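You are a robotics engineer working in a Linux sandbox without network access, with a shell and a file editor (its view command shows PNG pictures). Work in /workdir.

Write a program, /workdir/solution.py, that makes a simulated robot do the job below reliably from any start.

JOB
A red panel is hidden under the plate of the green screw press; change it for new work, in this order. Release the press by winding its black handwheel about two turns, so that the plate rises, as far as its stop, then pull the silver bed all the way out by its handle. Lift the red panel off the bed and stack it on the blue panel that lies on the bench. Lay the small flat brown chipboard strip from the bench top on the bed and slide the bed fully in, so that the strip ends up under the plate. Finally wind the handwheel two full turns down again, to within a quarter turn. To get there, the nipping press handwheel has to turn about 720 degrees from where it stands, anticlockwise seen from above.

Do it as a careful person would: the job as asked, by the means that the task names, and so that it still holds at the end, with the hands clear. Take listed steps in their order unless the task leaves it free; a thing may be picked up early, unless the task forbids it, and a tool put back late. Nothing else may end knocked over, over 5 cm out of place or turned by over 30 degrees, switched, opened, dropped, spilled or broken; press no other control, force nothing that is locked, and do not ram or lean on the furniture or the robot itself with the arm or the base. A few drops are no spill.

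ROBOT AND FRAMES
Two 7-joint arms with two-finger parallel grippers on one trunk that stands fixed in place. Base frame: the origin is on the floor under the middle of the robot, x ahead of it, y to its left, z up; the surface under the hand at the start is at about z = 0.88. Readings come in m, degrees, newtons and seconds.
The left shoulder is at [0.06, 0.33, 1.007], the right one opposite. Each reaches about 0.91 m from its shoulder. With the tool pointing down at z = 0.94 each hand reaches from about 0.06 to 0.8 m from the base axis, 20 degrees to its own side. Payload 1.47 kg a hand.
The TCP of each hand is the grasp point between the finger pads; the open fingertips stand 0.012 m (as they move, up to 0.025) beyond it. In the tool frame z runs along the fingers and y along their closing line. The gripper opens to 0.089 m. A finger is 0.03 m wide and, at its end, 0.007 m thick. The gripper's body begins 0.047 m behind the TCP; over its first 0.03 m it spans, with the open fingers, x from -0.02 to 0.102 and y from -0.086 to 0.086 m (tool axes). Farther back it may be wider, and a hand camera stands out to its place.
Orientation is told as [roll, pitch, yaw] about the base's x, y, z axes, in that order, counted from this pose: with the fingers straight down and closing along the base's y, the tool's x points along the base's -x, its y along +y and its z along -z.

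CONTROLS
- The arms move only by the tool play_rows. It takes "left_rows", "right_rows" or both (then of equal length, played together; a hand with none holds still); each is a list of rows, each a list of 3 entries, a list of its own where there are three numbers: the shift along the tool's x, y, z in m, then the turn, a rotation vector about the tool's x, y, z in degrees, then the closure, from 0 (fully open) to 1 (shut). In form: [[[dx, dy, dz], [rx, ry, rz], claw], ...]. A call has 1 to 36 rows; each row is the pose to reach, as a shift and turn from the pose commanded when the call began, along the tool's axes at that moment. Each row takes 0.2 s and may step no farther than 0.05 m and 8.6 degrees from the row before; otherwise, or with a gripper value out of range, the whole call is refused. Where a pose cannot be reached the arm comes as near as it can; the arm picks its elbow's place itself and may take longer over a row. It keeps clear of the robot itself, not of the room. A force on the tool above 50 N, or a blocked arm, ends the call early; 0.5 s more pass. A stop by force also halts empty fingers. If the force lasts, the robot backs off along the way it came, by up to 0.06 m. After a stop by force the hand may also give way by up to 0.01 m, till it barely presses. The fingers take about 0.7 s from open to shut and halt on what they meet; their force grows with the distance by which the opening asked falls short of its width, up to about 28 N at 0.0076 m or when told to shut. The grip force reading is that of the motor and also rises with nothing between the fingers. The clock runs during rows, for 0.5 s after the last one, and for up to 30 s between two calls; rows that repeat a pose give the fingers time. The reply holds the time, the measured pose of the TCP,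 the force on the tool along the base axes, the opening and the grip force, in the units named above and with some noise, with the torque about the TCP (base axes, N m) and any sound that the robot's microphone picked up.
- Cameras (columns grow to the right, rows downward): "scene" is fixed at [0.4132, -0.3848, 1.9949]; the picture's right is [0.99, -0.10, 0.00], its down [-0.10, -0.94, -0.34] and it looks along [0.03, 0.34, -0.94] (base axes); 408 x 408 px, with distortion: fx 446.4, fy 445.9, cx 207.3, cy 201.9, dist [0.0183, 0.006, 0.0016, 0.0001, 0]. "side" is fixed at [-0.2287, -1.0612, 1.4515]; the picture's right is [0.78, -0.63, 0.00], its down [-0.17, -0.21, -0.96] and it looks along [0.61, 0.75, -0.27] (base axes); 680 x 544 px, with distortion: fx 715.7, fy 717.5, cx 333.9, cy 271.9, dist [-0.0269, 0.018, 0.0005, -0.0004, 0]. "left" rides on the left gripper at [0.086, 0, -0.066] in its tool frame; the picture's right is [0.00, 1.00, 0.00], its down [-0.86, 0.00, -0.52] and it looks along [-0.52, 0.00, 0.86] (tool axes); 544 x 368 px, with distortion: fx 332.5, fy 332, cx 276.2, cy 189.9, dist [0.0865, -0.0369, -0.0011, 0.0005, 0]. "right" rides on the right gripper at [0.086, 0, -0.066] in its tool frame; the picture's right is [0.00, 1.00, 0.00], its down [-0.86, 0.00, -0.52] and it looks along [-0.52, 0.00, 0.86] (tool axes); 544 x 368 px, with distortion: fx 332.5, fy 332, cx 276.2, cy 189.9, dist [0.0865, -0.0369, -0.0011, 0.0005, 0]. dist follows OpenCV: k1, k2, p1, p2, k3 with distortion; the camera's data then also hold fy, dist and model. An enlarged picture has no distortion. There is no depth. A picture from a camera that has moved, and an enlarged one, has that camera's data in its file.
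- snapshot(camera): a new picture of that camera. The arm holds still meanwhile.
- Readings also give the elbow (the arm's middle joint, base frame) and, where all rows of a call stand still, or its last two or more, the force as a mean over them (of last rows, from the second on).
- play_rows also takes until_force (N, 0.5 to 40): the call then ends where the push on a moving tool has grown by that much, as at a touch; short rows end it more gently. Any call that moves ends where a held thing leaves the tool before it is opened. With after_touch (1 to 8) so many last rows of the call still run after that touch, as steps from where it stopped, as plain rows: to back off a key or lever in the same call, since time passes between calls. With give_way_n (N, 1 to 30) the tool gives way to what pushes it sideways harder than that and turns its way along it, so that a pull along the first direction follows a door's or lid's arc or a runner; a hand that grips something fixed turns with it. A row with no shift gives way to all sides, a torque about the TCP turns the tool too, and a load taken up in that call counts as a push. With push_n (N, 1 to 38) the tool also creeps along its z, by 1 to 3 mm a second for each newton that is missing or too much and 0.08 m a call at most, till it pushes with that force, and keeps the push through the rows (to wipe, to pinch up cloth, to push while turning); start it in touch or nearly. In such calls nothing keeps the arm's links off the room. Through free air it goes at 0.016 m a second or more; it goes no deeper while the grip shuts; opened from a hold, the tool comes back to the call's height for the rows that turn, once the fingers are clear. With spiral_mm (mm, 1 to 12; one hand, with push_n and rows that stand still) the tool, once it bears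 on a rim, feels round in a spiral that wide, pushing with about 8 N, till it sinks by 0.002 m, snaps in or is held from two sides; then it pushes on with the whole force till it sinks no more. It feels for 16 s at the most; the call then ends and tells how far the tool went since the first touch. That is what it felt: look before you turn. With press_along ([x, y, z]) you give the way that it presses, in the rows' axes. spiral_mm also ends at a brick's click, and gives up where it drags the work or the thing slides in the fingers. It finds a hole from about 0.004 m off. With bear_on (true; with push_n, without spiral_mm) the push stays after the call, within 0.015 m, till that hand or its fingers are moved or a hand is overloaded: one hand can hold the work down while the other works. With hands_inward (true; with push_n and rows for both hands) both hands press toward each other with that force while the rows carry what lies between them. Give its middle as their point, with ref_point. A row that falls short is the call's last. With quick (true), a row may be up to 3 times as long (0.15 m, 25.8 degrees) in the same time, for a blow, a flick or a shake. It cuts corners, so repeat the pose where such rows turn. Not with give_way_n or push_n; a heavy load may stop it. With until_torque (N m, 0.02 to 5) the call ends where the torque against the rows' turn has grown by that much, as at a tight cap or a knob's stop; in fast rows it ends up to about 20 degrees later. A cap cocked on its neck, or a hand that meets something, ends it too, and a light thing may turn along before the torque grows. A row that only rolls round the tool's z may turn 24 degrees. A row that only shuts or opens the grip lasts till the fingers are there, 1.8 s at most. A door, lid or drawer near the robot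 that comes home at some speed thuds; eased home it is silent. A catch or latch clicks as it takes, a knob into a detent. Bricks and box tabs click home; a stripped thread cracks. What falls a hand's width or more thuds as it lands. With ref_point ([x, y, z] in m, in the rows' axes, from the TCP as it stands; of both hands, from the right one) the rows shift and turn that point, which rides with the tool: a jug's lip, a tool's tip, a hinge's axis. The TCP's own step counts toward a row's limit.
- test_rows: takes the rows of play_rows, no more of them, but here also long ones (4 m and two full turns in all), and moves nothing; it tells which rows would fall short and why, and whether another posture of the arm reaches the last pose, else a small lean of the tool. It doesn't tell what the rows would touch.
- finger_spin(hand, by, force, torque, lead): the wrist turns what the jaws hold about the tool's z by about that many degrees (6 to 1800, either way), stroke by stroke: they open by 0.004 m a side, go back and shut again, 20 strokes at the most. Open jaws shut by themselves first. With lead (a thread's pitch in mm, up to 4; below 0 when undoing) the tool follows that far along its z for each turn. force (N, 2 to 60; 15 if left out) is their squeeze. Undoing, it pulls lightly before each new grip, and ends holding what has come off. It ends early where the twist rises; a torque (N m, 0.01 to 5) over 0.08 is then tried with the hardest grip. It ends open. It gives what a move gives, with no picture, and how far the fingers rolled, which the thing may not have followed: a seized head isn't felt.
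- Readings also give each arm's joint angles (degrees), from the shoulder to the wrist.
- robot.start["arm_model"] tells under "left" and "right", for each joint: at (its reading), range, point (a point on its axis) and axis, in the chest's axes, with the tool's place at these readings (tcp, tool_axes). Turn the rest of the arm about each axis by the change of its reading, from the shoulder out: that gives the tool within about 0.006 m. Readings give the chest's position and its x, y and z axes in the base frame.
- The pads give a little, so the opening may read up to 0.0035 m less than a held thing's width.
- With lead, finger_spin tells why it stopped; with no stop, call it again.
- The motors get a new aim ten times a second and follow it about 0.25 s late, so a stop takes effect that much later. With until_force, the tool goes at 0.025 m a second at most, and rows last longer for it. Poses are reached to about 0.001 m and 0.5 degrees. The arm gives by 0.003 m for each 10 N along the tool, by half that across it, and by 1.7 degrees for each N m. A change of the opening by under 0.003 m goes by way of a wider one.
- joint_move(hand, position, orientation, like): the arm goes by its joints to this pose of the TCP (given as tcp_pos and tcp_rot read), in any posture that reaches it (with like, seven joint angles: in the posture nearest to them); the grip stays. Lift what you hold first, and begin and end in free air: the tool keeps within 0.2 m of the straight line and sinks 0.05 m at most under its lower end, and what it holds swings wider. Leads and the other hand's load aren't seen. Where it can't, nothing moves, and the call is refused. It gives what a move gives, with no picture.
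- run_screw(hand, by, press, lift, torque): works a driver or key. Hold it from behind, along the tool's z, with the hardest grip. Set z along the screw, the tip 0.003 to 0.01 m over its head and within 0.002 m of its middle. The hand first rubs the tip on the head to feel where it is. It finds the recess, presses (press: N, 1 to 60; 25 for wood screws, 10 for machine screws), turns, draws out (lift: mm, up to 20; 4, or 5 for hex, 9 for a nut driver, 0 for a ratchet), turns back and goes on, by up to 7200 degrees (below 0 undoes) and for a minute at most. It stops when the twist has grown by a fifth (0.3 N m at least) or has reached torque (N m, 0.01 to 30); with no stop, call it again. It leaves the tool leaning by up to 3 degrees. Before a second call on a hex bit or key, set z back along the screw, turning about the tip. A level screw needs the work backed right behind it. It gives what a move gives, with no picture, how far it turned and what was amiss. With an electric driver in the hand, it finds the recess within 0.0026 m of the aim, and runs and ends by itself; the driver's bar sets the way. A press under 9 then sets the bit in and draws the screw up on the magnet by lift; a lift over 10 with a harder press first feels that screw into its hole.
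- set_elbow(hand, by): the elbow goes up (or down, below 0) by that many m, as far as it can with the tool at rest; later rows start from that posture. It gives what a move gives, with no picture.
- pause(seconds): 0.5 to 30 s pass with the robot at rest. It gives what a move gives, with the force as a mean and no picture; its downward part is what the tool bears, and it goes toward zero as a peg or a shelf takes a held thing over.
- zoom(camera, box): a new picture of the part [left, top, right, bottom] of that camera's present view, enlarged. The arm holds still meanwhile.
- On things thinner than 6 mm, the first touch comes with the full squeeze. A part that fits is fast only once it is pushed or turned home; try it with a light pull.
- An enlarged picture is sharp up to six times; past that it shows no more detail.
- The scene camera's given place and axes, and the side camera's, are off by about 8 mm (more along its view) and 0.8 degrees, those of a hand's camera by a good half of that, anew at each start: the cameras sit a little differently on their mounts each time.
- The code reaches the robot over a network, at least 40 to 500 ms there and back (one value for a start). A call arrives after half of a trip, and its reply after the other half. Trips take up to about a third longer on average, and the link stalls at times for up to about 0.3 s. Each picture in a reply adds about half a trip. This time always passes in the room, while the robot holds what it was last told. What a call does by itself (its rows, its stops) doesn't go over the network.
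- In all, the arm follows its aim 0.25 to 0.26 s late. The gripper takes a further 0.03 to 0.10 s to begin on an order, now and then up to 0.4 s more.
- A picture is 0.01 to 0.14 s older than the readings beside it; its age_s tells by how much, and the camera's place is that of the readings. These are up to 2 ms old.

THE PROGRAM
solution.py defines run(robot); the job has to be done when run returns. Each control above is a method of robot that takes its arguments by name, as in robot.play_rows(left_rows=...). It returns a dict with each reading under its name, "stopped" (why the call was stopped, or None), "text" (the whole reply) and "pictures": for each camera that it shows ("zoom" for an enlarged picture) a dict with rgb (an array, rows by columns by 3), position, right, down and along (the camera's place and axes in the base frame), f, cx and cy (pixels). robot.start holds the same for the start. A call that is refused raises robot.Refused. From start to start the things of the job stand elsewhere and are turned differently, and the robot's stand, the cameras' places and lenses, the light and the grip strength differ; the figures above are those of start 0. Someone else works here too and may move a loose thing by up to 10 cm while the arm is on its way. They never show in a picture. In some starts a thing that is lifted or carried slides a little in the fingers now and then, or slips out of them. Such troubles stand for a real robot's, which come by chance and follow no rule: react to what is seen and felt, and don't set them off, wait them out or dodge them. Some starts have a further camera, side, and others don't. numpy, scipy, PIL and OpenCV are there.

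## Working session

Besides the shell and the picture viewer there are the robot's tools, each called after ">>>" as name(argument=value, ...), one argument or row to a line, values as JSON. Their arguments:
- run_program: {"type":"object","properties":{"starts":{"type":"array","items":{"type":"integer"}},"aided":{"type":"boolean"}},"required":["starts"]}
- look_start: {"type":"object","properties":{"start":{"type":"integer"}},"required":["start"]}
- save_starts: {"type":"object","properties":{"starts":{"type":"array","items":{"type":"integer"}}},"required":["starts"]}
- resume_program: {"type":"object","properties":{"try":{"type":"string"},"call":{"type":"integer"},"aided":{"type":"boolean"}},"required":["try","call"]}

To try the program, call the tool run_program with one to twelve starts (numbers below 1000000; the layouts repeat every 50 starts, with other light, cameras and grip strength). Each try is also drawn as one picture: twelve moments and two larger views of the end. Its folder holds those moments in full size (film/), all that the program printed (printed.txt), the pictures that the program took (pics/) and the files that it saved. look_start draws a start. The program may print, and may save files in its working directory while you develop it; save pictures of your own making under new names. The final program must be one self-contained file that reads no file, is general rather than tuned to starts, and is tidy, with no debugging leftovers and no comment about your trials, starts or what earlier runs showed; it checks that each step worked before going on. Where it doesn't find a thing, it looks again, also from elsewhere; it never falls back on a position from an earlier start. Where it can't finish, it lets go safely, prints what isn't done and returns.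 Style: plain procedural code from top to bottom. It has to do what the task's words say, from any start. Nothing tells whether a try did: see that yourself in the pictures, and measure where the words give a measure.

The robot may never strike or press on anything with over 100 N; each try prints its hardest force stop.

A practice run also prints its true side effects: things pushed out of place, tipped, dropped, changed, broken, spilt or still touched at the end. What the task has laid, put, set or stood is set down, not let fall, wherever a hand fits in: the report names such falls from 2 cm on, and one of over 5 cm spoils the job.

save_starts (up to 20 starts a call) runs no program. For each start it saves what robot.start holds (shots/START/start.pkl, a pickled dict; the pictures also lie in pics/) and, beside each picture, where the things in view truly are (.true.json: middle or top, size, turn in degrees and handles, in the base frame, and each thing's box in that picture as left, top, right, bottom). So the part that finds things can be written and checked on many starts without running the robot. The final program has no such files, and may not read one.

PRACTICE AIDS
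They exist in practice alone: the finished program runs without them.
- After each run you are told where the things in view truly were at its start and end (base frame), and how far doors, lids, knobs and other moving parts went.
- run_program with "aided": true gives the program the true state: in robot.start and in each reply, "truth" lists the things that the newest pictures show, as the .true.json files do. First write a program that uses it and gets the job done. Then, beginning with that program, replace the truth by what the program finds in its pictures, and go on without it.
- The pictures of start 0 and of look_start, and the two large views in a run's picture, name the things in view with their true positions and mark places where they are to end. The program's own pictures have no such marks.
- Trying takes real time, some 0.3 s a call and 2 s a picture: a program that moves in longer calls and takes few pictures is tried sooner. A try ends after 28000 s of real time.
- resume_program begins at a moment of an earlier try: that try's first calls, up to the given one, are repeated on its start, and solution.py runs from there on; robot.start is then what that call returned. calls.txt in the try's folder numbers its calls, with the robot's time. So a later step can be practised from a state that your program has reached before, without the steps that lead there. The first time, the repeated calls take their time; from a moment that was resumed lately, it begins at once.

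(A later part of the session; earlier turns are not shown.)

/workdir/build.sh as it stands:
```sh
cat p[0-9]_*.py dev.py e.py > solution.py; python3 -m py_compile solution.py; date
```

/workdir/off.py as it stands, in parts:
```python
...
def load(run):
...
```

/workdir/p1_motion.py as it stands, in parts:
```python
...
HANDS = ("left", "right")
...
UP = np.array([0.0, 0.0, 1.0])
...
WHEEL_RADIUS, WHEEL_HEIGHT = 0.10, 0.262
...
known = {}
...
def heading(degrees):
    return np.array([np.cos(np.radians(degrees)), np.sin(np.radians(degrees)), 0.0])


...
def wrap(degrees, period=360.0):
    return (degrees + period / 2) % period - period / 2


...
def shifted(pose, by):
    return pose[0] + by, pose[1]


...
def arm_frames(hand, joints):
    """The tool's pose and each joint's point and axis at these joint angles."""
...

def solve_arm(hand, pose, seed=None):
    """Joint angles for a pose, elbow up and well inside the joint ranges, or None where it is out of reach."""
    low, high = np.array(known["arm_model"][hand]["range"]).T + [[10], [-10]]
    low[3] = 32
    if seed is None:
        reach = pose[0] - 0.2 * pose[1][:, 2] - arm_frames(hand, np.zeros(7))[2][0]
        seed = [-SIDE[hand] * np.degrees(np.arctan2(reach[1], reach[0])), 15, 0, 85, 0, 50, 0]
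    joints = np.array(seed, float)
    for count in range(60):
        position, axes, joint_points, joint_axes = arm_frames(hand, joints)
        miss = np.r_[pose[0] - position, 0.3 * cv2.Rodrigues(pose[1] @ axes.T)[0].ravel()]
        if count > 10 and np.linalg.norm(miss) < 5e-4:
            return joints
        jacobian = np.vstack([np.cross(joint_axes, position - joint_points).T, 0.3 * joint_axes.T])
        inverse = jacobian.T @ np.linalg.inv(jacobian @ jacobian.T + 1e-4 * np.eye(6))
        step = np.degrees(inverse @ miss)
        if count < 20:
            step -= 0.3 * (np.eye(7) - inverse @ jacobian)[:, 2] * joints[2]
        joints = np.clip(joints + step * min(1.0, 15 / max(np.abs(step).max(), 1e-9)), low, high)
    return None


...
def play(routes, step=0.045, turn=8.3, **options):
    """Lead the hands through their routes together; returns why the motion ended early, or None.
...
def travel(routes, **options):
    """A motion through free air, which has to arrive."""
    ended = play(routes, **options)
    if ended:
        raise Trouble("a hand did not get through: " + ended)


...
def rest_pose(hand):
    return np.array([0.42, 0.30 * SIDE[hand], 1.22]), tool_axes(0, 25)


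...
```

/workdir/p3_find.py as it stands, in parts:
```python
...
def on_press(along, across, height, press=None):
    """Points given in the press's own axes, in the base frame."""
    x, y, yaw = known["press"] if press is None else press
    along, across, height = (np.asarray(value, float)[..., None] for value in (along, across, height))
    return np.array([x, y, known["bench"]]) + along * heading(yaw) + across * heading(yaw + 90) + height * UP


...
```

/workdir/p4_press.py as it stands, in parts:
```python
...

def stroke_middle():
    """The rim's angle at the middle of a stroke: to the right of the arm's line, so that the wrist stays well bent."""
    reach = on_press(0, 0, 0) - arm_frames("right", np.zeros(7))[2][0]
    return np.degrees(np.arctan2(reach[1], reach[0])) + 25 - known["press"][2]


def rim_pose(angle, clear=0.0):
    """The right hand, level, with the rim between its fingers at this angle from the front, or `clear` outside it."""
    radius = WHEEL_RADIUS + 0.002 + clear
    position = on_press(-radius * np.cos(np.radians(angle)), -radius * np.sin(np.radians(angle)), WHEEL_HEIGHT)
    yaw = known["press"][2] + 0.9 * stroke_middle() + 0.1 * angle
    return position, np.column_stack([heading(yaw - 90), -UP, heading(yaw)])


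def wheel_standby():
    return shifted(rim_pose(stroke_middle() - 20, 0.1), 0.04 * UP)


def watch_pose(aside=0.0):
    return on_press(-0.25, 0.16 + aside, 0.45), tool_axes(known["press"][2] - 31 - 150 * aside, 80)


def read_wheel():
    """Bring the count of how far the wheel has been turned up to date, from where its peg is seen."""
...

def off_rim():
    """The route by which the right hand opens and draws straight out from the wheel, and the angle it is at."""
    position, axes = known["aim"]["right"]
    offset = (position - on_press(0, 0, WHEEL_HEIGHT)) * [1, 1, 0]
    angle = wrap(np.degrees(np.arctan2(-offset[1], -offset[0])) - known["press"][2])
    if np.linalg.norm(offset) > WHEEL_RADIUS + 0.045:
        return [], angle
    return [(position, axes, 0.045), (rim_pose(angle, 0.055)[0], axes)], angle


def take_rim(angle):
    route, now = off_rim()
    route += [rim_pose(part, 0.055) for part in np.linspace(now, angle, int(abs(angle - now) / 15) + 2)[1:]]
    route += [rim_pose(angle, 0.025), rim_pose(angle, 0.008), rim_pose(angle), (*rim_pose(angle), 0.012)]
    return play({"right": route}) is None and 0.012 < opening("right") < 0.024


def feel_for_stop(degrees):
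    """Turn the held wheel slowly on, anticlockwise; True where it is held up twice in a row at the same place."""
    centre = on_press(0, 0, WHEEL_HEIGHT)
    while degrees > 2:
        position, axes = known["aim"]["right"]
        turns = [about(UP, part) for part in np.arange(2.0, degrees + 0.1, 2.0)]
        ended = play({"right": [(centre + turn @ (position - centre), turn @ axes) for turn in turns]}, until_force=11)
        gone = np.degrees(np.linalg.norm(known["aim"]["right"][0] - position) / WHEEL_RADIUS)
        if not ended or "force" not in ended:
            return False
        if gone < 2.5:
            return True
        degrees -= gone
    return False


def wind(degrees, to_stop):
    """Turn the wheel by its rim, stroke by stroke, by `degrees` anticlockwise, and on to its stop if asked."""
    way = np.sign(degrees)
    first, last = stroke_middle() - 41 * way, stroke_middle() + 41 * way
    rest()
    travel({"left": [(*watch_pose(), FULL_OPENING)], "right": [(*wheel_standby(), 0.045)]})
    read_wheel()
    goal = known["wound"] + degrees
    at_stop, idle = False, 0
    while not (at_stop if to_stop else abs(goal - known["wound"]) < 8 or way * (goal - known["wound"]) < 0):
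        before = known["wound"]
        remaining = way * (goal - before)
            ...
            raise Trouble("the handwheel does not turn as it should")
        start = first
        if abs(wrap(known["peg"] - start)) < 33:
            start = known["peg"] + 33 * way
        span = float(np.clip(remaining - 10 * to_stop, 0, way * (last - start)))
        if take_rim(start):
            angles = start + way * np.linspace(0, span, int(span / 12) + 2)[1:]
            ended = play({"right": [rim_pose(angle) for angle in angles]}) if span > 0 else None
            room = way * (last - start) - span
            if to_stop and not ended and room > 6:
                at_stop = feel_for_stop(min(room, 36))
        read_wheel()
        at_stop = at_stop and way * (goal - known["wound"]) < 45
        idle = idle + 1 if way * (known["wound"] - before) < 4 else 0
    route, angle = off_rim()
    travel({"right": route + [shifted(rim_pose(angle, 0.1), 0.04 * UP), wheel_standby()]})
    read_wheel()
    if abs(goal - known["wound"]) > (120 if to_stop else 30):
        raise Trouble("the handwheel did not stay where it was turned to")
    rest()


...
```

```bash
cd /workdir; sed -n 11,200p runs/011_start13/log.txt | cut -c1-230; echo; sed -n 11,60p runs/011_start10/log.txt | cut -c1-200
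```

```text
press [0.7958, 0.0195, 0.0551] 0.8798
11 t=25.2 wind>rest   | l n=5 p=[0.4213,0.2993,1.2204] F=[-0.3,-0.8,0.4] w=0.0885 g=0.1 q=[7,-36,0,116,-3,75,6] | r n=5 p=[0.4191,-0.2985,1.2204] F=[0.3,-0.1,0.0] w=0.0888 g=0.0 q=[6,-37,0,116,-2,75,6]
12 t=28.4 wind   | l n=11 p=[0.5459,0.1784,1.3297] F=[0.6,-0.3,-0.3] w=0.0885 g=0.0 q=[48,-33,-23,128,17,3,-30] | r n=11 p=[0.6214,-0.0813,1.1822] F=[-0.8,0.9,0.5] w=0.0452 g=0.0 q=[39,-5,-22,119,122,37,-41]
13 t=None wind>read_wheel>look snapshot {'camera': 'left'}
    true wheel 719.6 known before None
14 t=32.2 wind>take_rim   | r n=6 p=[0.7108,-0.0362,1.1418] F=[0.3,0.4,2.2] w=0.0178 g=17.4 q=[37,16,-21,101,128,43,-40]
15 t=34.0 wind   | r n=5 p=[0.7651,-0.0725,1.142] F=[0.1,-0.4,1.7] w=0.0178 g=15.9 q=[30,27,-26,89,120,55,-29]
    > stopped in row 5 (right hand): the force on the tool passed its limit at 50 N (the readings are from after the stop); the commanded pose is now the measured one
16 t=None wind>read_wheel>look snapshot {'camera': 'left'}
    true wheel 683.8 known before 0.0
17 t=37.4 wind>take_rim   | r n=8 p=[0.7477,-0.0846,1.1424] F=[2.0,-0.9,4.5] w=0.0184 g=16.0 q=[31,21,-25,95,120,51,-31]
    > stopped in row 8 (right hand): the force on the tool passed its limit at 50 N (the readings are from after the stop); the commanded pose is now the measured one
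18 t=None wind>read_wheel>look snapshot {'camera': 'left'}
    true wheel 683.8 known before 31.0
19 t=39.9 wind>take_rim   | r n=7 p=[0.7342,-0.111,1.1362] F=[-1.0,-0.7,-0.2] w=0.0447 g=0.3 q=[29,18,-25,100,118,55,-32]
    > stopped in row 5 (right hand): the force on the tool passed its limit at 50 N (the readings are from after the stop); the commanded pose is now the measured one
20 t=None wind>read_wheel>look snapshot {'camera': 'left'}
    true wheel 683.8 known before 31.0
21 t=43.6 wind>take_rim   | r n=7 p=[0.7545,-0.0793,1.1422] F=[-2.1,-5.8,0.5] w=0.0175 g=16.7 q=[30,23,-23,93,121,51,-32]
22 t=45.1 wind   | r n=3 p=[0.7663,-0.081,1.1422] F=[1.3,2.8,0.8] w=0.0185 g=18.1 q=[28,25,-23,89,117,52,-27]
    > stopped in row 3 (right hand): the force on the tool passed its limit at 91 N (the readings are from after the stop); the commanded pose is now the measured one
23 t=None wind>read_wheel>look snapshot {'camera': 'left'}
    true wheel 674.2 known before 31.0
24 t=49.1 wind>take_rim   | r n=8 p=[0.7537,-0.0985,1.1478] F=[-3.5,-1.5,2.5] w=0.0448 g=0.1 q=[26,22,-22,94,118,55,-31]
    > stopped in row 7 (right hand): the force on the tool passed its limit at 50 N (the readings are from after the stop); the commanded pose is now the measured one
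25 t=None wind>read_wheel>look snapshot {'camera': 'left'}
    true wheel 674.4 known before 36.0
26 t=51.6 wind>take_rim   | r n=7 p=[0.7487,-0.0982,1.1361] F=[-4.7,1.4,2.3] w=0.0455 g=0.0 q=[26,21,-21,96,118,54,-31]
    > stopped in row 6 (right hand): the force on the tool passed its limit at 50 N (the readings are from after the stop); the commanded pose is now the measured one
27 t=None wind>read_wheel>look snapshot {'camera': 'left'}
    true wheel 674.4 known before 35.0
28 t=54.0 wind>take_rim   | r n=7 p=[0.7492,-0.1116,1.1386] F=[-3.1,-0.3,0.9] w=0.0467 g=0.1 q=[25,20,-21,96,116,53,-31]
    > stopped in row 6 (right hand): the force on the tool passed its limit at 50 N (the readings are from after the stop); the commanded pose is now the measured one
29 t=None wind>read_wheel>look snapshot {'camera': 'left'}
    true wheel 674.4 known before 35.0
30 t=56.5 wind>take_rim   | r n=7 p=[0.7481,-0.1126,1.1396] F=[-2.2,1.5,1.2] w=0.0462 g=0.1 q=[24,20,-20,96,116,53,-30]
    > stopped in row 6 (right hand): the force on the tool passed its limit at 50 N (the readings are from after the stop); the commanded pose is now the measured one
31 t=None wind>read_wheel>look snapshot {'camera': 'left'}
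    true wheel 674.4 known before 36.0

press [0.7954, -0.1307, -0.0944] 0.8796
11 t=23.9 wind>rest   | l n=5 p=[0.4184,0.3015,1.2187] F=[-0.5,0.6,0.4] w=0.0886 g=0.0 q=[6,-37,0,117,-2,75,6] | r n=5 p=[0.4195,-0.3003,1.2212] F=[0.5,0.0,-0.3] w=0.0891 g=0.0 q=[6,-37,0,116,-2,75,6]
12 t=27.2 wind   | l n=12 p=[0.544,0.0279,1.3297] F=[0.7,-1.0,-0.1] w=0.0886 g=0.1 q=[25,-17,6,120,6,-3,-4] | r n=12 p=[0.6063,-0.1993,1.1808] F=[-0.1,-1.0,-0.8] w=0.0452 g=0.1 q=[48,-19,-38,128,121,3
13 t=None wind>read_wheel>look snapshot {'camera': 'left'}
    true wheel 719.6 known before None
14 t=30.7 wind>take_rim   | r n=6 p=[0.7098,-0.1851,1.1422] F=[-0.5,-0.4,3.3] w=0.0177 g=27.7 q=[46,9,-44,112,126,49,-39]
15 t=32.6 wind   | r n=5 p=[0.7686,-0.2216,1.1419] F=[1.1,0.3,0.4] w=0.0177 g=28.2 q=[35,25,-47,98,123,65,-27]
    > stopped in row 5 (right hand): the force on the tool passed its limit at 50 N (the readings are from after the stop); the commanded pose is now the measured one
16 t=None wind>read_wheel>look snapshot {'camera': 'left'}
    true wheel 678.9 known before 0.0
17 t=37.6 wind>take_rim   | r n=12 p=[0.694,-0.1278,1.1418] F=[0.0,-0.8,0.0] w=0.0177 g=27.8 q=[48,6,-36,113,137,38,-49]
18 t=39.9 wind   | r n=7 p=[0.7683,-0.2242,1.142] F=[-2.1,0.5,0.5] w=0.0177 g=27.1 q=[33,24,-44,98,122,64,-28]
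    > stopped in row 7 (right hand): the force on the tool passed its limit at 50 N (the readings are from after the stop); the commanded pose is now the measured one
19 t=None wind>read_wheel>look snapshot {'camera': 'left'}
    true wheel 601.6 known before 35.0
20 t=44.8 wind>take_rim   | r n=12 p=[0.694,-0.1281,1.1419] F=[-0.6,0.4,0.1] w=0.0177 g=28.2 q=[44,6,-33,113,138,37,-50]
21 t=47.2 wind   | r n=7 p=[0.7686,-0.2239,1.142] F=[-0.1,1.1,-0.3] w=0.0177 g=27.5 q=[31,24,-41,98,121,63,-28]
    > stopped in row 7 (right hand): the force on the tool passed its limit at 50 N (the readings are from after the stop); the commanded pose is now the measured one
22 t=None wind>read_wheel>look snapshot {'camera': 'left'}
    true wheel 524.1 known before 118.0
23 t=52.4 wind>take_rim   | r n=12 p=[0.6918,-0.1295,1.1419] F=[0.8,1.0,0.0] w=0.0182 g=27.8 q=[42,5,-30,113,136,38,-50]
24 t=54.7 wind   | r n=7 p=[0.7683,-0.2248,1.142] F=[-4.0,-0.4,0.4] w=0.0177 g=27.9 q=[29,23,-39,97,120,63,-28]
    > stopped in row 7 (right hand): the force on the tool passed its limit at 50 N (the readings are from after the stop); the commanded pose is now the measured one
25 t=None wind>read_wheel>look snapshot {'camera': 'left'}
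    true wheel 446.3 known before 196.0
26 t=59.8 wind>take_rim   | r n=12 p=[0.6933,-0.1284,1.1421] F=[1.2,0.2,-0.2] w=0.0177 g=28.2 q=[40,5,-28,113,137,37,-51]
27 t=62.4 wind   | r n=7 p=[0.7686,-0.2238,1.1421] F=[-40.9,5.6,1.0] w=0.0177 g=27.9 q=[27,23,-37,97,119,61,-28]
28 t=None wind>read_wheel>look snapshot {'camera': 'left'}
    true wheel 369.5 known before 275.0
29 t=68.2 wind>take_rim   | r n=11 p=[0.7007,-0.1714,1.1419] F=[-0.3,0.9,1.7] w=0.0177 g=28.0 q=[34,6,-29,113,127,44,-43]
30 t=70.1 wind   | r n=5 p=[0.7683,-0.2234,1.1421] F=[-1.9,0.0,2.0] w=0.0177 g=28.1 q=[26,22,-35,97,119,61,-29]
    > stopped in row 5 (right hand): the force on the tool passed its limit at 50 N (the readings are from after the stop); the commanded pose is now the measured one
31 t=None wind>read_wheel>look snapshot {'camera': 'left'}
    true wheel 317.9 known before 351.0
32 t=75.2 wind>take_rim   | r n=12 p=[0.6937,-0.1303,1.1421] F=[-0.2,0.2,2.2] w=0.0177 g=27.4 q=[36,5,-24,113,137,38,-51]
33 t=77.5 wind   | r n=7 p=[0.7682,-0.2242,1.1419] F=[-0.9,1.1,1.3] w=0.0177 g=27.8 q=[24,22,-33,98,119,60,-30]
    > stopped in row 7 (right hand): the force on the tool passed its limit at 50 N (the readings are from after the stop); the commanded pose is now the measured one
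34 t=None wind>read_wheel>look snapshot {'camera': 'left'}
    true wheel 241.8 known before 394.0
35 t=82.7 wind>take_rim   | r n=12 p=[0.6932,-0.1285,1.1421] F=[-0.8,0.0,2.7] w=0.0178 g=27.8 q=[34,5,-22,113,136,37,-50]
36 t=84.9 wind   | r n=7 p=[0.7683,-0.2246,1.142] F=[-2.0,1.8,1.0] w=0.0175 g=27.6 q=[23,22,-31,97,118,60,-30]
    > stopped in row 7 (right hand): the force on the tool passed its limit at 50 N (the readings are from after the stop); the commanded pose is now the measured one
37 t=None wind>read_wheel>look snapshot {'camera': 'left'}
    true wheel 164.8 known before 478.0
38 t=90.0 wind>take_rim   | r n=12 p=[0.6942,-0.1296,1.1417] F=[-2.4,-0.4,1.7] w=0.0175 g=28.1 q=[32,5,-20,113,138,37,-52]
39 t=92.3 wind   | r n=7 p=[0.7687,-0.2234,1.142] F=[-35.2,6.1,1.9] w=0.0175 g=28.0 q=[21,21,-29,97,118,59,-30]
40 t=None wind>read_wheel>look snapshot {'camera': 'left'}
    true wheel 88.4 known before 555.0
41 t=98.9 wind>take_rim   | r n=13 p=[0.6936,-0.1291,1.1421] F=[-0.3,0.0,1.3] w=0.0175 g=27.8 q=[29,5,-17,112,137,36,-52]
42 t=101.0 wind   | r n=7 p=[0.7685,-0.2244,1.1421] F=[-8.6,2.4,1.2] w=0.0175 g=28.0 q=[19,21,-26,97,118,58,-31]
```

View /workdir/runs/011_start13/film.png

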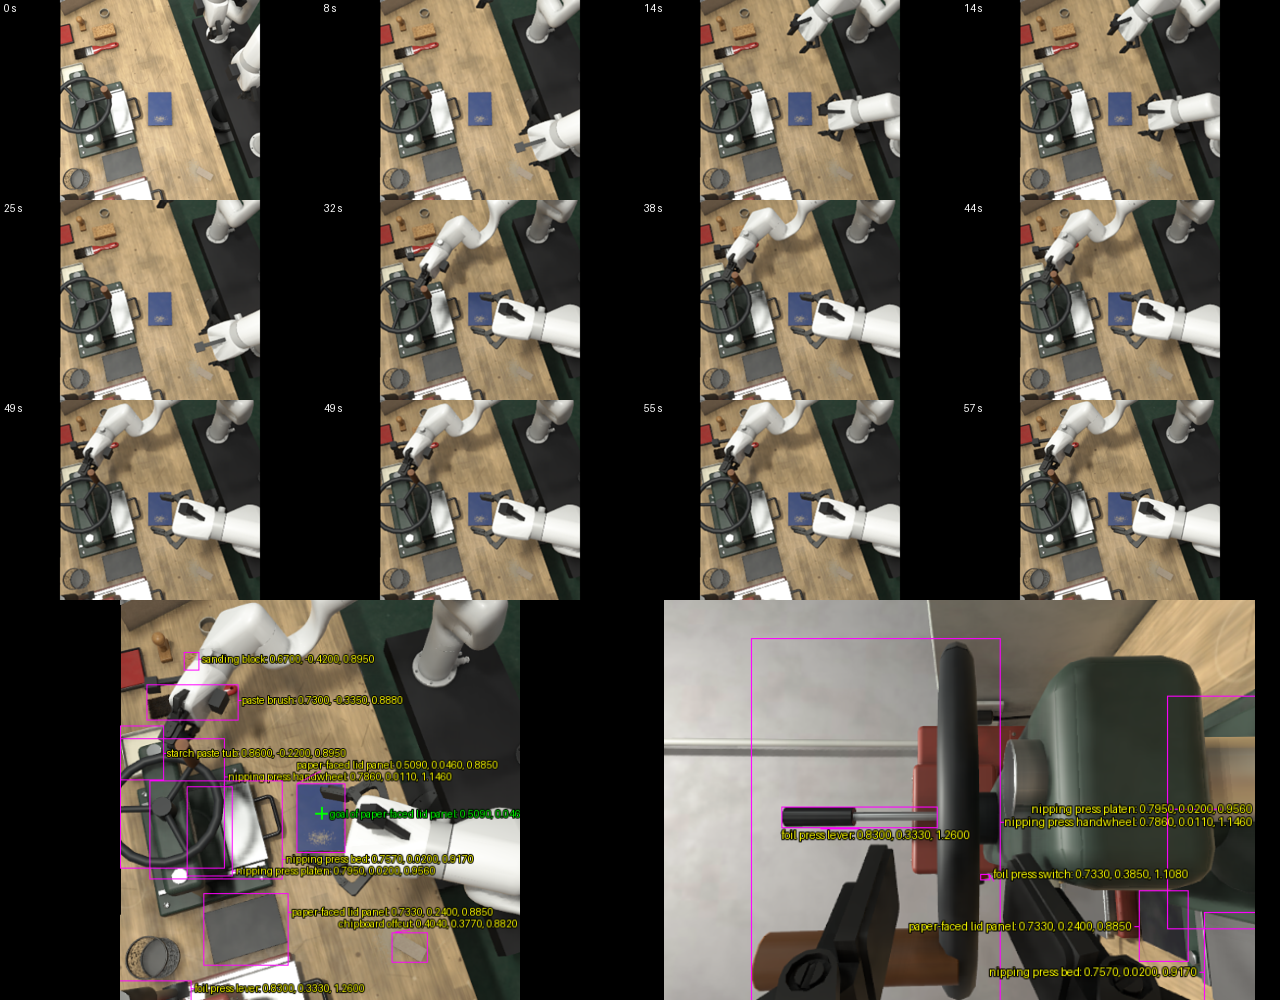

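```bash
cd /workdir
cat > t7.py <<'EOF'
exec(open('off.py').read())
d,V=load('010_start9')
def rp(angle,m,k,clear=0):
    radius=.102+clear
    p=on_press(-radius*np.cos(np.radians(angle)),-radius*np.sin(np.radians(angle)),WHEEL_HEIGHT)
    yaw=m+k*angle
    return p,np.column_stack([heading(yaw + 90), UP, heading(yaw)])
for press in ((.795,.07,0),(.745,-.13,0),(.795,-.13,0),(.82,.1,0)):
    known['press']=np.array(press)
    for m,k in ((0,.1),(4,0)):
        print(press,'m',round(m),k)
        q=np.array([40,20,0,90,-110,45,20.])
        for a in np.linspace(-38,42,4):
            r=solve_arm('right',rp(a,m,k),q)
            print('   ',round(a),None if r is None else r.round())
            if r is not None: q=r
    a,b=rest_pose('right'),shifted(rp(15,0,.1,.1),.04*UP)
    q=solve_arm('right',a)
    sw=Rotation.from_matrix(a[1].T@b[1]).as_rotvec()
    for t in np.linspace(0,1,6):
        q=solve_arm('right',(a[0]+t*(b[0]-a[0]),a[1]@Rotation.from_rotvec(t*sw).as_matrix()),q); print('  path',q.round())
EOF
python3 t7.py
```

```text
(0.795, 0.07, 0) m 0 0.1
    -38 [  45.   39.    0.   69. -105.   52.   23.]
    -11 [  43.   28.   -0.   85. -112.   48.   31.]
    15 [  38.   21.   -0.   94. -119.   43.   38.]
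    42 [  32.   19.   -0.   95. -128.   36.   44.]
(0.795, 0.07, 0) m 4 0
    -38 [  42.   35.    0.   74. -112.   42.   29.]
    -11 [  41.   26.   -0.   87. -117.   43.   35.]
    15 [  37.   20.   -0.   94. -123.   40.   40.]
    42 [  32.   20.   -0.   95. -128.   36.   44.]
  path [  6. -37.   0. 116.  -3.  76.   6.]
  path [ 15. -35.   6. 122. -19.  62.  11.]
  path [ 25. -29.   8. 124. -42.  54.  19.]
  path [ 34. -19.   5. 123. -68.  50.  27.]
  path [ 41.  -9.   2. 119. -92.  49.  32.]
  path [  43.    2.    1.  113. -115.   47.   35.]
(0.745, -0.13, 0) m 0 0.1
    -38 [  33.    6.   -1.  113. -124.   45.   43.]
    -11 [  28.   -2.   -1.  121. -132.   40.   50.]
    15 [  21.   -5.   -1.  124. -144.   34.   59.]
    42 [  15.   -3.   -1.  121. -160.   29.   72.]
(0.745, -0.13, 0) m 4 0
    -38 [  30.    4.   -1.  114. -136.   37.   52.]
    -11 [  26.   -2.   -1.  121. -141.   35.   56.]
    15 [  20.   -5.   -1.  123. -149.   32.   63.]
    42 [  15.   -3.   -1.  121. -159.   29.   71.]
  path [  6. -37.   0. 116.  -3.  76.   6.]
  path [ 11. -39.   4. 125. -16.  62.   4.]
  path [ 15. -40.   5. 134. -34.  47.   6.]
  path [ 15. -39.   6. 140. -59.  33.  12.]
  path [ 13. -34.   6. 140. -96.  24.  31.]
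  path [  19.  -27.    1.  138. -136.   28.   51.]
(0.795, -0.13, 0) m 0 0.1
    -38 [  30.   14.   -1.  103. -125.   41.   43.]
    -11 [  25.    7.   -0.  111. -134.   37.   51.]
    15 [  19.    4.   -1.  113. -147.   32.   61.]
    42 [  13.    6.   -0.  110. -161.   27.   73.]
(0.795, -0.13, 0) m 4 0
    -38 [  27.   13.   -1.  103. -137.   33.   53.]
    -11 [  23.    6.   -0.  111. -143.   32.   58.]
    15 [  18.    4.   -0.  113. -152.   30.   65.]
    42 [  13.    6.   -0.  110. -161.   27.   73.]
  path [  6. -37.   0. 116.  -3.  76.   6.]
  path [ 11. -38.   4. 124. -17.  61.   4.]
  path [ 14. -36.   5. 131. -35.  45.   6.]
  path [ 13. -32.   5. 135. -62.  31.  14.]
  path [  12.  -25.    4.  133. -102.   23.   35.]
  path [  18.  -17.    1.  129. -142.   28.   55.]
(0.82, 0.1, 0) m 0 0.1
    -38 [  45.   51.    1.   50. -100.   50.   15.]
    -11 [  43.   36.   -0.   72. -108.   47.   26.]
    15 [  39.   29.   -0.   83. -116.   42.   34.]
    42 [  33.   27.   -0.   85. -124.   35.   40.]
(0.82, 0.1, 0) m 4 0
    -38 [  42.   45.    1.   58. -107.   41.   21.]
    -11 [  41.   34.   -0.   75. -113.   41.   30.]
    15 [  38.   28.   -0.   84. -119.   39.   36.]
    42 [  33.   27.   -0.   85. -124.   35.   39.]
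  path [  6. -37.   0. 116.  -3.  76.   6.]
  path [ 15. -34.   7. 121. -19.  62.  12.]
  path [ 26. -25.   7. 121. -43.  54.  21.]
  path [ 36. -15.   5. 118. -69.  51.  28.]
  path [ 42.  -3.   2. 113. -92.  50.  32.]
  path [  44.    9.    0.  104. -114.   47.   33.]
```

```bash
cd /workdir && python3 - <<'EOF'
s=open('p4_press.py').read()
old=s[s.index('def stroke_middle'):s.index('def watch_pose')]
new='''def rim_pose(angle, clear=0.0):
    """The right hand, level, with the rim between its fingers at this angle from the front, or `clear` outside it.

    It points well to the right of the arm's own line, so that the wrist stays bent all through a stroke.
    """
    radius = WHEEL_RADIUS + 0.002 + clear
    position = on_press(-radius * np.cos(np.radians(angle)), -radius * np.sin(np.radians(angle)), WHEEL_HEIGHT)
    reach = on_press(0, 0, 0) - shoulder("right")
    yaw = 0.7 * (np.degrees(np.arctan2(reach[1], reach[0])) - 28) + 0.3 * known["press"][2] + 0.1 * angle
    return position, np.column_stack([heading(yaw + 90), UP, heading(yaw)])


def wheel_standby():
    return shifted(rim_pose(15, 0.1), 0.04 * UP)


'''
s=s.replace(old,new)
s=s.replace("first, last = stroke_middle() - 41 * way, stroke_middle() + 41 * way","first, last = (-39, 41)[::int(way)]")
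old=s[s.index('def feel_for_stop'):s.index('def wind(')]
new='''def feel_for_stop(last):
    """Turn the held wheel slowly on, up to the angle `last`; True where it is held up twice at the same place."""
    while last - angle_of_hand() > 3:
        begun = angle_of_hand()
        ended = play({"right": [rim_pose(angle) for angle in np.arange(begun + 2, last + 0.1, 2.0)]}, until_force=14)
        if not ended or "force" not in ended:
            return False
        if angle_of_hand() - begun < 2.5:
            return True
    return False


'''
s=s.replace(old,new)
old=s[s.index('def off_rim'):s.index('def take_rim')]
new='''def angle_of_hand():
    offset = on_press(0, 0, 0) - known["aim"]["right"][0]
    return wrap(np.degrees(np.arctan2(offset[1], offset[0])) - known["press"][2])


def off_rim():
    """The route by which the right hand opens and draws straight out from the wheel."""
    position, axes = known["aim"]["right"]
    if np.linalg.norm(position - on_press(0, 0, WHEEL_HEIGHT)) > WHEEL_RADIUS + 0.045:
        return []
    return [(position, axes, 0.045), (rim_pose(angle_of_hand(), 0.055)[0], axes)]


'''
s=s.replace(old,new)
s=s.replace('''    route, now = off_rim()
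    route += [''','''    route, now = off_rim(), angle_of_hand()
    route += [''')
s=s.replace('''            room = way * (last - start) - span
            if to_stop and not ended and room > 6:
                at_stop = feel_for_stop(min(room, 36))
''','''            if to_stop and not ended:
                at_stop = feel_for_stop(min(last, start + span + 36))
''')
s=s.replace('''    route, angle = off_rim()
    travel({"right": route + [shifted(rim_pose(angle, 0.1), 0.04 * UP), wheel_standby()]})
''','''    travel({"right": off_rim() + [shifted(rim_pose(angle_of_hand(), 0.1), 0.04 * UP), wheel_standby()]})
''')
open('p4_press.py','w').write(s)
s=open('p1_motion.py').read()
s=s.replace('''def solve_arm(''','''def shoulder(hand):
    return known["chest"] + known["arm_model"][hand]["point"][1]


def solve_arm(''') if False else s.replace('''def solve_arm(''','''def shoulder(hand):
    return arm_frames(hand, np.zeros(7))[2][1]


def solve_arm(''')
s=s.replace("reach = pose[0] - 0.2 * pose[1][:, 2] - arm_frames(hand, np.zeros(7))[2][0]","reach = pose[0] - 0.2 * pose[1][:, 2] - shoulder(hand)")
open('p1_motion.py','w').write(s)
EOF
sh build.sh; cat > t7.py <<'EOF'
exec(open('off.py').read())
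d,V=load('010_start9')
for h in HANDS: print(shoulder(h)); print(arm_frames(h,[6,-37,0,116,-2,75,6])[2], arm_frames(h,[6,-37,0,116,-2,75,6])[:2])
EOF
python3 t7.py
```

```text
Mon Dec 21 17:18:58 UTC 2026
[0.06  0.33  1.007]
[[ 0.06    0.33    1.007 ]
 [ 0.06    0.33    1.007 ]
 [-0.1154  0.3484  1.241 ]
 [-0.0737  0.3441  1.2726]
 [ 0.246   0.3104  1.414 ]
 [ 0.246   0.3104  1.414 ]
 [ 0.3564  0.3014  1.3602]] (array([0.4222, 0.2996, 1.2256]), array([[ 0.8983, -0.004 ,  0.4393],
       [ 0.0016, -0.9999, -0.0122],
       [ 0.4393,  0.0117, -0.8983]]))
[ 0.06  -0.33   1.007]
[[ 0.06   -0.33    1.007 ]
 [ 0.06   -0.33    1.007 ]
 [-0.1153 -0.3484  1.241 ]
 [-0.0737 -0.3441  1.2725]
 [ 0.2461 -0.3104  1.4139]
 [ 0.2461 -0.3104  1.4139]
 [ 0.3565 -0.3014  1.3601]] (array([ 0.4224, -0.2995,  1.2255]), array([[ 0.8983,  0.0039,  0.4393],
       [-0.0016, -0.9999,  0.0122],
       [ 0.4393, -0.0117, -0.8982]]))
```

>>> run_program(
  starts=[13,21,10],
  aided=true,
)

```text
start 13: the program ran to its end; ended at 149 s after 64 calls; force stops 0; side effects: panel red was dragged, not carried; picture: runs/012_start13/film.png
truly, at the start (base frame, m): nipping press handwheel middle [0.783, 0.02, 1.146], turned to 719.6 degrees (shut 0.0, open 1080.0); nipping press bed middle [0.757, 0.02, 0.917], slid to 0.0 (shut 0.0, open 0.15); paper-faced lid panel middle [0.795, 0.02, 0.927], turned -90.0 degrees; paper-faced lid panel middle [0.509, 0.046, 0.885], turned 75.0 degrees; chipboard offcut middle [0.404, 0.377, 0.882], turned -136.0 degrees
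truly, at the end (base frame, m): nipping press handwheel middle [0.783, 0.02, 1.146], turned to 1.4 degrees (shut 0.0, open 1080.0); nipping press bed middle [0.607, 0.02, 0.917], slid to 0.15 (shut 0.0, open 0.15); paper-faced lid panel middle [0.645, 0.02, 0.927], turned -90.0 degrees; paper-faced lid panel middle [0.509, 0.046, 0.885], turned 75.0 degrees; chipboard offcut middle [0.404, 0.377, 0.882], turned -136.0 degrees; nipping press bed plate top [0.645, 0.02, 0.922], turned -90.0 degrees; nipping press platen middle [0.795, 0.02, 0.973], slid to 0.0 (shut 0.0, open 0.027); paper-faced lid panel middle [0.733, 0.24, 0.885], turned 0.0 degrees; foil press switch middle [0.733, 0.385, 1.108], turned to -8.0 degrees (shut -8.0, open 8.0); paste brush middle [0.73, -0.335, 0.888], turned 0.0 degrees; panels drawer middle [0.434, 0.117, 0.749], slid to 0.0 (shut 0.0, open 0.34); starch paste tub middle [0.86, -0.22, 0.895], turned -90.0 degrees; foil press dial middle [0.728, 0.462, 1.108], turned to -60.0 degrees (shut -60.0, open 60.0); foil press lever middle [0.83, 0.333, 1.26], turned to -0.0 degrees (shut 0.0, open 60.0); hot foil head middle [0.795, 0.424, 1.008], slid to -0.0 (shut 0.0, open 0.04); sanding block middle [0.67, -0.42, 0.895], turned 0.0 degrees
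truly, parts that move: nipping press handwheel turns from 0 (shut) to 1080 (open) degrees: 719.6 at the start, -0 to 719.6 on the way, 1.4 at the end; nipping press bed slides from 0 (shut) to 150 (open) mm: 0 at the start, 0 to 150 on the way, 150 at the end; foil press switch turns from -8 (shut) to 8 (open) degrees: -8 at the start, -8 to -8 on the way, -8 at the end; foil press dial turns from -60 (shut) to 60 (open) degrees: -60 at the start, -60 to -60 on the way, -60 at the end; foil press lever turns from 0 (shut) to 60 (open) degrees: -0 at the start, -0 to -0 on the way, -0 at the end; hot foil head slides from 0 (shut) to 40 (open) mm: -0 at the start, -0 to -0 on the way, -0 at the end; panels drawer slides from 0 (shut) to 340 (open) mm: 0 at the start, 0 to 0 on the way, 0 at the end; nipping press platen slides from 0 (shut) to 27 (open) mm: 18 at the start, 0 to 18 on the way, 0 at the end

start 21: the program ran to its end; ended at 142 s after 64 calls; force stops 0; side effects: panel red was dragged, not carried; picture: runs/012_start21/film.png
truly, at the start (base frame, m): nipping press handwheel middle [0.783, 0.02, 1.146], turned to 719.6 degrees (shut 0.0, open 1080.0); nipping press bed middle [0.757, 0.02, 0.917], slid to 0.0 (shut 0.0, open 0.15); paper-faced lid panel middle [0.384, -0.369, 0.885], turned 155.0 degrees; chipboard offcut middle [0.382, 0.153, 0.882], turned -46.0 degrees
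truly, at the end (base frame, m): nipping press handwheel middle [0.783, 0.02, 1.146], turned to -0.0 degrees (shut 0.0, open 1080.0); nipping press bed middle [0.607, 0.02, 0.917], slid to 0.15 (shut 0.0, open 0.15); paper-faced lid panel middle [0.645, 0.02, 0.927], turned -90.0 degrees; paper-faced lid panel middle [0.384, -0.369, 0.885], turned 155.0 degrees; chipboard offcut middle [0.382, 0.153, 0.882], turned -46.0 degrees; nipping press bed plate top [0.645, 0.02, 0.922], turned -90.0 degrees; paper-faced lid panel middle [0.616, 0.24, 0.885], turned 0.0 degrees; nipping press platen middle [0.795, 0.02, 0.973], slid to 0.0 (shut 0.0, open 0.027); foil press switch middle [0.733, 0.385, 1.108], turned to -8.0 degrees (shut -8.0, open 8.0); paste brush middle [0.73, -0.335, 0.888], turned 0.0 degrees; panels drawer middle [0.434, 0.117, 0.749], slid to 0.0 (shut 0.0, open 0.34); starch paste tub middle [0.86, -0.22, 0.895], turned -90.0 degrees; foil press dial middle [0.728, 0.462, 1.108], turned to -60.0 degrees (shut -60.0, open 60.0); foil press lever middle [0.83, 0.333, 1.26], turned to -0.0 degrees (shut 0.0, open 60.0); hot foil head middle [0.795, 0.424, 1.008], slid to -0.0 (shut 0.0, open 0.04); sanding block middle [0.67, -0.42, 0.895], turned 0.0 degrees
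truly, parts that move: nipping press handwheel turns from 0 (shut) to 1080 (open) degrees: 719.6 at the start, -0 to 719.6 on the way, -0 at the end; nipping press bed slides from 0 (shut) to 150 (open) mm: 0 at the start, 0 to 150 on the way, 150 at the end; foil press switch turns from -8 (shut) to 8 (open) degrees: -8 at the start, -8 to -8 on the way, -8 at the end; foil press dial turns from -60 (shut) to 60 (open) degrees: -60 at the start, -60 to -60 on the way, -60 at the end; foil press lever turns from 0 (shut) to 60 (open) degrees: -0 at the start, -0 to -0 on the way, -0 at the end; hot foil head slides from 0 (shut) to 40 (open) mm: -0 at the start, -0 to -0 on the way, -0 at the end; panels drawer slides from 0 (shut) to 340 (open) mm: 0 at the start, 0 to 0 on the way, 0 at the end; nipping press platen slides from 0 (shut) to 27 (open) mm: 18 at the start, 0 to 18 on the way, 0 at the end

start 10: the program ran to its end; ended at 151 s after 65 calls; force stops 0; side effects: panel red was dragged, not carried; picture: runs/012_start10/film.png
truly, at the start (base frame, m): nipping press handwheel middle [0.782, -0.13, 1.146], turned to 719.6 degrees (shut 0.0, open 1080.0); nipping press bed middle [0.757, -0.13, 0.917], slid to 0.0 (shut 0.0, open 0.15); paper-faced lid panel middle [0.795, -0.13, 0.927], turned -90.0 degrees; paper-faced lid panel middle [0.53, -0.326, 0.885], turned -144.0 degrees; chipboard offcut middle [0.349, 0.221, 0.882], turned -123.0 degrees; nipping press bed plate top [0.795, -0.13, 0.922], turned -90.0 degrees
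truly, at the end (base frame, m): nipping press handwheel middle [0.782, -0.13, 1.146], turned to 0.0 degrees (shut 0.0, open 1080.0); nipping press bed middle [0.607, -0.13, 0.917], slid to 0.15 (shut 0.0, open 0.15); paper-faced lid panel middle [0.645, -0.13, 0.927], turned -90.0 degrees; paper-faced lid panel middle [0.53, -0.326, 0.885], turned -144.0 degrees; chipboard offcut middle [0.349, 0.221, 0.882], turned -123.0 degrees; nipping press bed plate top [0.645, -0.13, 0.922], turned -90.0 degrees; paper-faced lid panel middle [0.638, 0.09, 0.885], turned 0.0 degrees; nipping press platen middle [0.795, -0.13, 0.973], slid to 0.0 (shut 0.0, open 0.027); foil press switch middle [0.733, 0.235, 1.108], turned to -8.0 degrees (shut -8.0, open 8.0); paste brush middle [0.73, -0.485, 0.888], turned 0.0 degrees; panels drawer middle [0.434, -0.033, 0.749], slid to 0.0 (shut 0.0, open 0.34); foil press dial middle [0.728, 0.312, 1.108], turned to -60.0 degrees (shut -60.0, open 60.0); starch paste tub middle [0.86, -0.37, 0.895], turned -90.0 degrees; hot foil head middle [0.795, 0.274, 1.008], slid to -0.0 (shut 0.0, open 0.04); foil press lever middle [0.83, 0.183, 1.26], turned to -0.0 degrees (shut 0.0, open 60.0); foil press bed middle [0.757, 0.28, 0.917], slid to 0.0 (shut 0.0, open 0.15)
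truly, parts that move: nipping press handwheel turns from 0 (shut) to 1080 (open) degrees: 719.6 at the start, -0 to 719.6 on the way, 0 at the end; nipping press bed slides from 0 (shut) to 150 (open) mm: 0 at the start, 0 to 150 on the way, 150 at the end; foil press dial turns from -60 (shut) to 60 (open) degrees: -60 at the start, -60 to -60 on the way, -60 at the end; foil press switch turns from -8 (shut) to 8 (open) degrees: -8 at the start, -8 to -8 on the way, -8 at the end; foil press lever turns from 0 (shut) to 60 (open) degrees: -0 at the start, -0 to -0 on the way, -0 at the end; hot foil head slides from 0 (shut) to 40 (open) mm: -0 at the start, -0 to -0 on the way, -0 at the end; nipping press platen slides from 0 (shut) to 27 (open) mm: 18 at the start, 0 to 18 on the way, 0 at the end; foil press bed slides from 0 (shut) to 150 (open) mm: 0 at the start, 0 to 0 on the way, 0 at the end
```

```bash
cd /workdir
for s in 13 10; do grep -E "wind|stopped" runs/012_start$s/log.txt | grep -v snapshot | sed -E 's/p=\[[^]]*\] //; s/w=[0-9.]+ //' | cut -c1-150 | tail -32; done
```

```text
11 t=22.0 wind>rest   | l n=5 F=[-0.5,-1.0,0.5] g=0.1 q=[7,-36,0,116,-3,75,6] | r n=5 p=[0.4197,-0.2992,1.2202] F=[0.3,-0.4,0.0] w=0.0888 g=0.0 q=[6,-
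12 t=25.6 wind   | l n=13 F=[0.7,-0.5,-0.2] g=0.0 q=[48,-33,-23,128,17,3,-30] | r n=13 p=[0.6007,-0.0319,1.1803] F=[-0.6,0.6,0.6] w=0.0452 g=0.0 q=[-2
14 t=30.1 wind>take_rim   | r n=9 F=[-1.5,-1.6,2.5] g=17.4 q=[8,42,53,81,-130,70,17]
15 t=32.3 wind   | r n=7 F=[4.6,6.8,1.7] g=16.2 q=[-18,23,56,102,-136,47,34]
17 t=38.4 wind>take_rim   | r n=13 F=[2.0,0.5,2.6] g=16.9 q=[8,42,52,81,-130,70,17]
18 t=40.6 wind   | r n=7 F=[3.9,7.4,2.6] g=15.9 q=[-19,24,57,102,-136,47,33]
20 t=46.5 wind>take_rim   | r n=13 F=[0.3,0.1,3.2] g=16.7 q=[7,43,54,81,-131,70,17]
21 t=49.2 wind   | r n=7 F=[3.7,8.1,1.8] g=16.3 q=[-19,24,57,102,-137,47,34]
23 t=55.5 wind>take_rim   | r n=13 F=[1.5,0.9,2.8] g=17.4 q=[8,42,53,81,-131,71,17]
24 t=57.7 wind   | r n=7 F=[5.2,8.3,2.6] g=15.9 q=[-20,25,59,102,-137,47,33]
26 t=63.4 wind>take_rim   | r n=10 F=[0.8,0.4,2.1] g=17.4 q=[-8,30,59,98,-130,63,25]
27 t=65.0 wind   | r n=4 F=[5.8,9.4,2.3] g=16.6 q=[-21,25,60,102,-137,48,32]
29 t=70.9 wind>take_rim   | r n=13 F=[-0.2,-0.1,2.7] g=16.6 q=[7,43,55,81,-131,71,16]
30 t=73.2 wind   | r n=7 F=[4.5,8.4,1.7] g=16.4 q=[-22,26,60,102,-137,49,32]
32 t=79.5 wind>take_rim   | r n=13 F=[1.0,0.3,3.3] g=16.5 q=[6,44,56,81,-132,72,16]
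33 t=81.7 wind   | r n=7 F=[5.4,6.9,2.0] g=16.8 q=[-22,26,61,103,-138,49,33]
35 t=88.0 wind>take_rim   | r n=13 F=[-0.6,0.7,3.9] g=17.0 q=[6,44,56,81,-132,72,16]
36 t=90.2 wind   | r n=7 F=[3.9,7.0,2.2] g=15.9 q=[-22,26,60,102,-138,48,33]
38 t=96.7 wind>take_rim   | r n=13 F=[1.0,0.4,2.0] g=16.1 q=[6,44,56,81,-132,72,16]
39 t=99.0 wind   | r n=7 F=[3.3,6.3,1.6] g=16.3 q=[-22,26,60,102,-137,48,32]
41 t=104.2 wind>take_rim   | r n=10 F=[0.1,0.6,3.0] g=16.9 q=[-10,30,60,99,-131,62,26]
42 t=105.5 wind   | r n=2 F=[8.0,7.5,1.5] g=17.3 q=[-17,26,61,102,-134,54,30]
43 t=108.0 wind>feel_for_stop  {'until_force': 14} | r n=8 F=[3.5,13.3,2.1] g=17.2 q=[-22,26,62,103,-137,49,32]
45 t=114.0 wind>take_rim   | r n=13 F=[0.0,0.4,3.0] g=16.7 q=[6,44,57,81,-133,72,16]
46 t=115.6 wind>feel_for_stop  {'until_force': 14} | r n=18 F=[1.0,-0.5,2.1] g=16.6 q=[5,43,57,82,-132,71,16]
    > stopped in row 4 (right hand): the force on the tool changed by as much as was asked; the commanded pose now lies on the row's line, as far alon
48 t=119.3 wind   | r n=10 F=[0.0,-0.9,0.0] g=0.0 q=[-34,-9,68,117,-115,38,41]
50 t=123.6 wind>rest   | l n=14 F=[0.7,-0.3,-0.3] g=0.0 q=[6,-36,0,116,-2,75,6] | r n=14 p=[0.4211,-0.3001,1.2195] F=[0.8,-0.2,0.3] w=0.089 g=0.0 q=[3
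    > stopped in row 10 (right hand): the force on the tool changed by as much as was asked; the commanded pose now lies on the row's line, as far alo
11 t=21.2 wind>rest   | l n=5 F=[-0.5,0.3,0.4] g=0.0 q=[6,-37,0,116,-2,75,6] | r n=5 p=[0.4202,-0.3011,1.2214] F=[0.9,0.5,0.1] w=0.0891 g=0.0 q=[7,-36
12 t=24.7 wind   | l n=13 F=[0.7,-0.9,0.2] g=0.1 q=[26,-17,5,120,6,-3,-4] | r n=13 p=[0.6013,-0.1822,1.1808] F=[0.0,-1.3,-0.8] w=0.0452 g=0.1 q=[-23,-
14 t=28.9 wind>take_rim   | r n=9 F=[-0.6,-0.5,2.8] g=27.7 q=[-11,25,53,101,-125,65,28]
15 t=31.1 wind   | r n=7 F=[7.5,9.8,0.5] g=28.1 q=[-30,9,48,111,-141,37,49]
17 t=36.7 wind>take_rim   | r n=13 F=[0.5,-0.3,2.9] g=27.8 q=[-13,27,57,101,-126,67,26]
18 t=39.4 wind   | r n=7 F=[5.8,8.7,1.4] g=28.0 q=[-37,11,56,111,-141,38,47]
20 t=45.0 wind>take_rim   | r n=13 F=[0.2,0.3,2.8] g=27.8 q=[-17,31,64,101,-129,70,24]
21 t=47.2 wind   | r n=7 F=[7.4,12.2,2.2] g=28.6 q=[-47,14,69,112,-142,40,44]
23 t=53.1 wind>take_rim   | r n=13 F=[0.3,0.2,1.9] g=27.6 q=[-94,-35,109,97,-94,26,42]
24 t=55.3 wind   | r n=7 F=[6.8,8.5,2.9] g=27.7 q=[-99,-19,108,107,-144,23,75]
26 t=60.7 wind>take_rim   | r n=11 F=[-0.5,1.1,2.5] g=27.9 q=[-86,-35,96,105,-109,19,58]
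27 t=62.5 wind   | r n=5 F=[10.3,12.3,0.5] g=27.8 q=[-98,-21,106,106,-146,21,79]
29 t=68.2 wind>take_rim   | r n=13 F=[-0.1,0.8,2.8] g=27.6 q=[-90,-47,96,97,-85,15,43]
30 t=70.7 wind   | r n=7 F=[5.7,9.5,0.9] g=28.0 q=[-96,-25,102,106,-148,19,84]
32 t=76.5 wind>take_rim   | r n=13 F=[0.3,0.3,4.1] g=28.3 q=[-90,-54,90,98,-76,8,41]
33 t=78.6 wind   | r n=7 F=[7.3,10.1,0.6] g=28.2 q=[-95,-29,100,104,-150,18,90]
35 t=84.4 wind>take_rim   | r n=13 F=[1.0,0.1,2.9] g=28.4 q=[-107,-89,56,75,-104,-35,109]
36 t=87.2 wind   | r n=7 F=[6.5,9.1,4.2] g=28.0 q=[-111,-93,60,113,-37,-49,39]
38 t=93.0 wind>take_rim   | r n=13 F=[-0.4,0.1,2.4] g=28.3 q=[-107,-90,55,75,-103,-35,109]
39 t=95.6 wind   | r n=7 F=[6.3,10.4,3.7] g=27.9 q=[-112,-95,58,112,-36,-50,40]
41 t=101.5 wind>take_rim   | r n=11 F=[0.2,-0.5,0.9] g=27.8 q=[-96,-86,62,103,-72,-28,64]
42 t=102.9 wind   | r n=3 F=[9.8,8.3,0.8] g=27.9 q=[-107,-95,57,113,-45,-46,47]
43 t=105.4 wind>feel_for_stop  {'until_force': 14} | r n=9 F=[-0.8,14.8,0.7] g=27.6 q=[-111,-95,57,112,-38,-50,43]
45 t=111.4 wind>take_rim   | r n=13 F=[1.8,0.5,4.2] g=28.2 q=[-108,-91,53,75,-101,-36,108]
46 t=112.8 wind>feel_for_stop  {'until_force': 14} | r n=18 F=[2.4,0.0,3.5] g=27.8 q=[-108,-91,54,76,-100,-36,107]
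    > stopped in row 3 (right hand): the force on the tool changed by as much as was asked; the commanded pose now lies on the row's line, as far alon
48 t=116.8 wind   | r n=10 F=[-0.5,0.2,0.4] g=0.0 q=[-89,-87,53,131,-54,-47,36]
50 t=120.9 wind>rest   | l n=14 F=[-1.0,-1.8,0.6] g=0.1 q=[5,-37,0,116,-2,76,6] | r n=14 p=[0.4197,-0.3036,1.2201] F=[-0.5,0.1,-0.3] w=0.0891 g=0.1 q=
51 t=125.4 wind>rest>repose joint_move {'hand': 'right'} | r n=0 F=[-0.1,-0.4,1.2] g=0.1 q=[6,-36,0,116,-2,75,6]
    > stopped in row 10 (right hand): the force on the tool changed by as much as was asked; the commanded pose now lies on the row's line, as far alo
```

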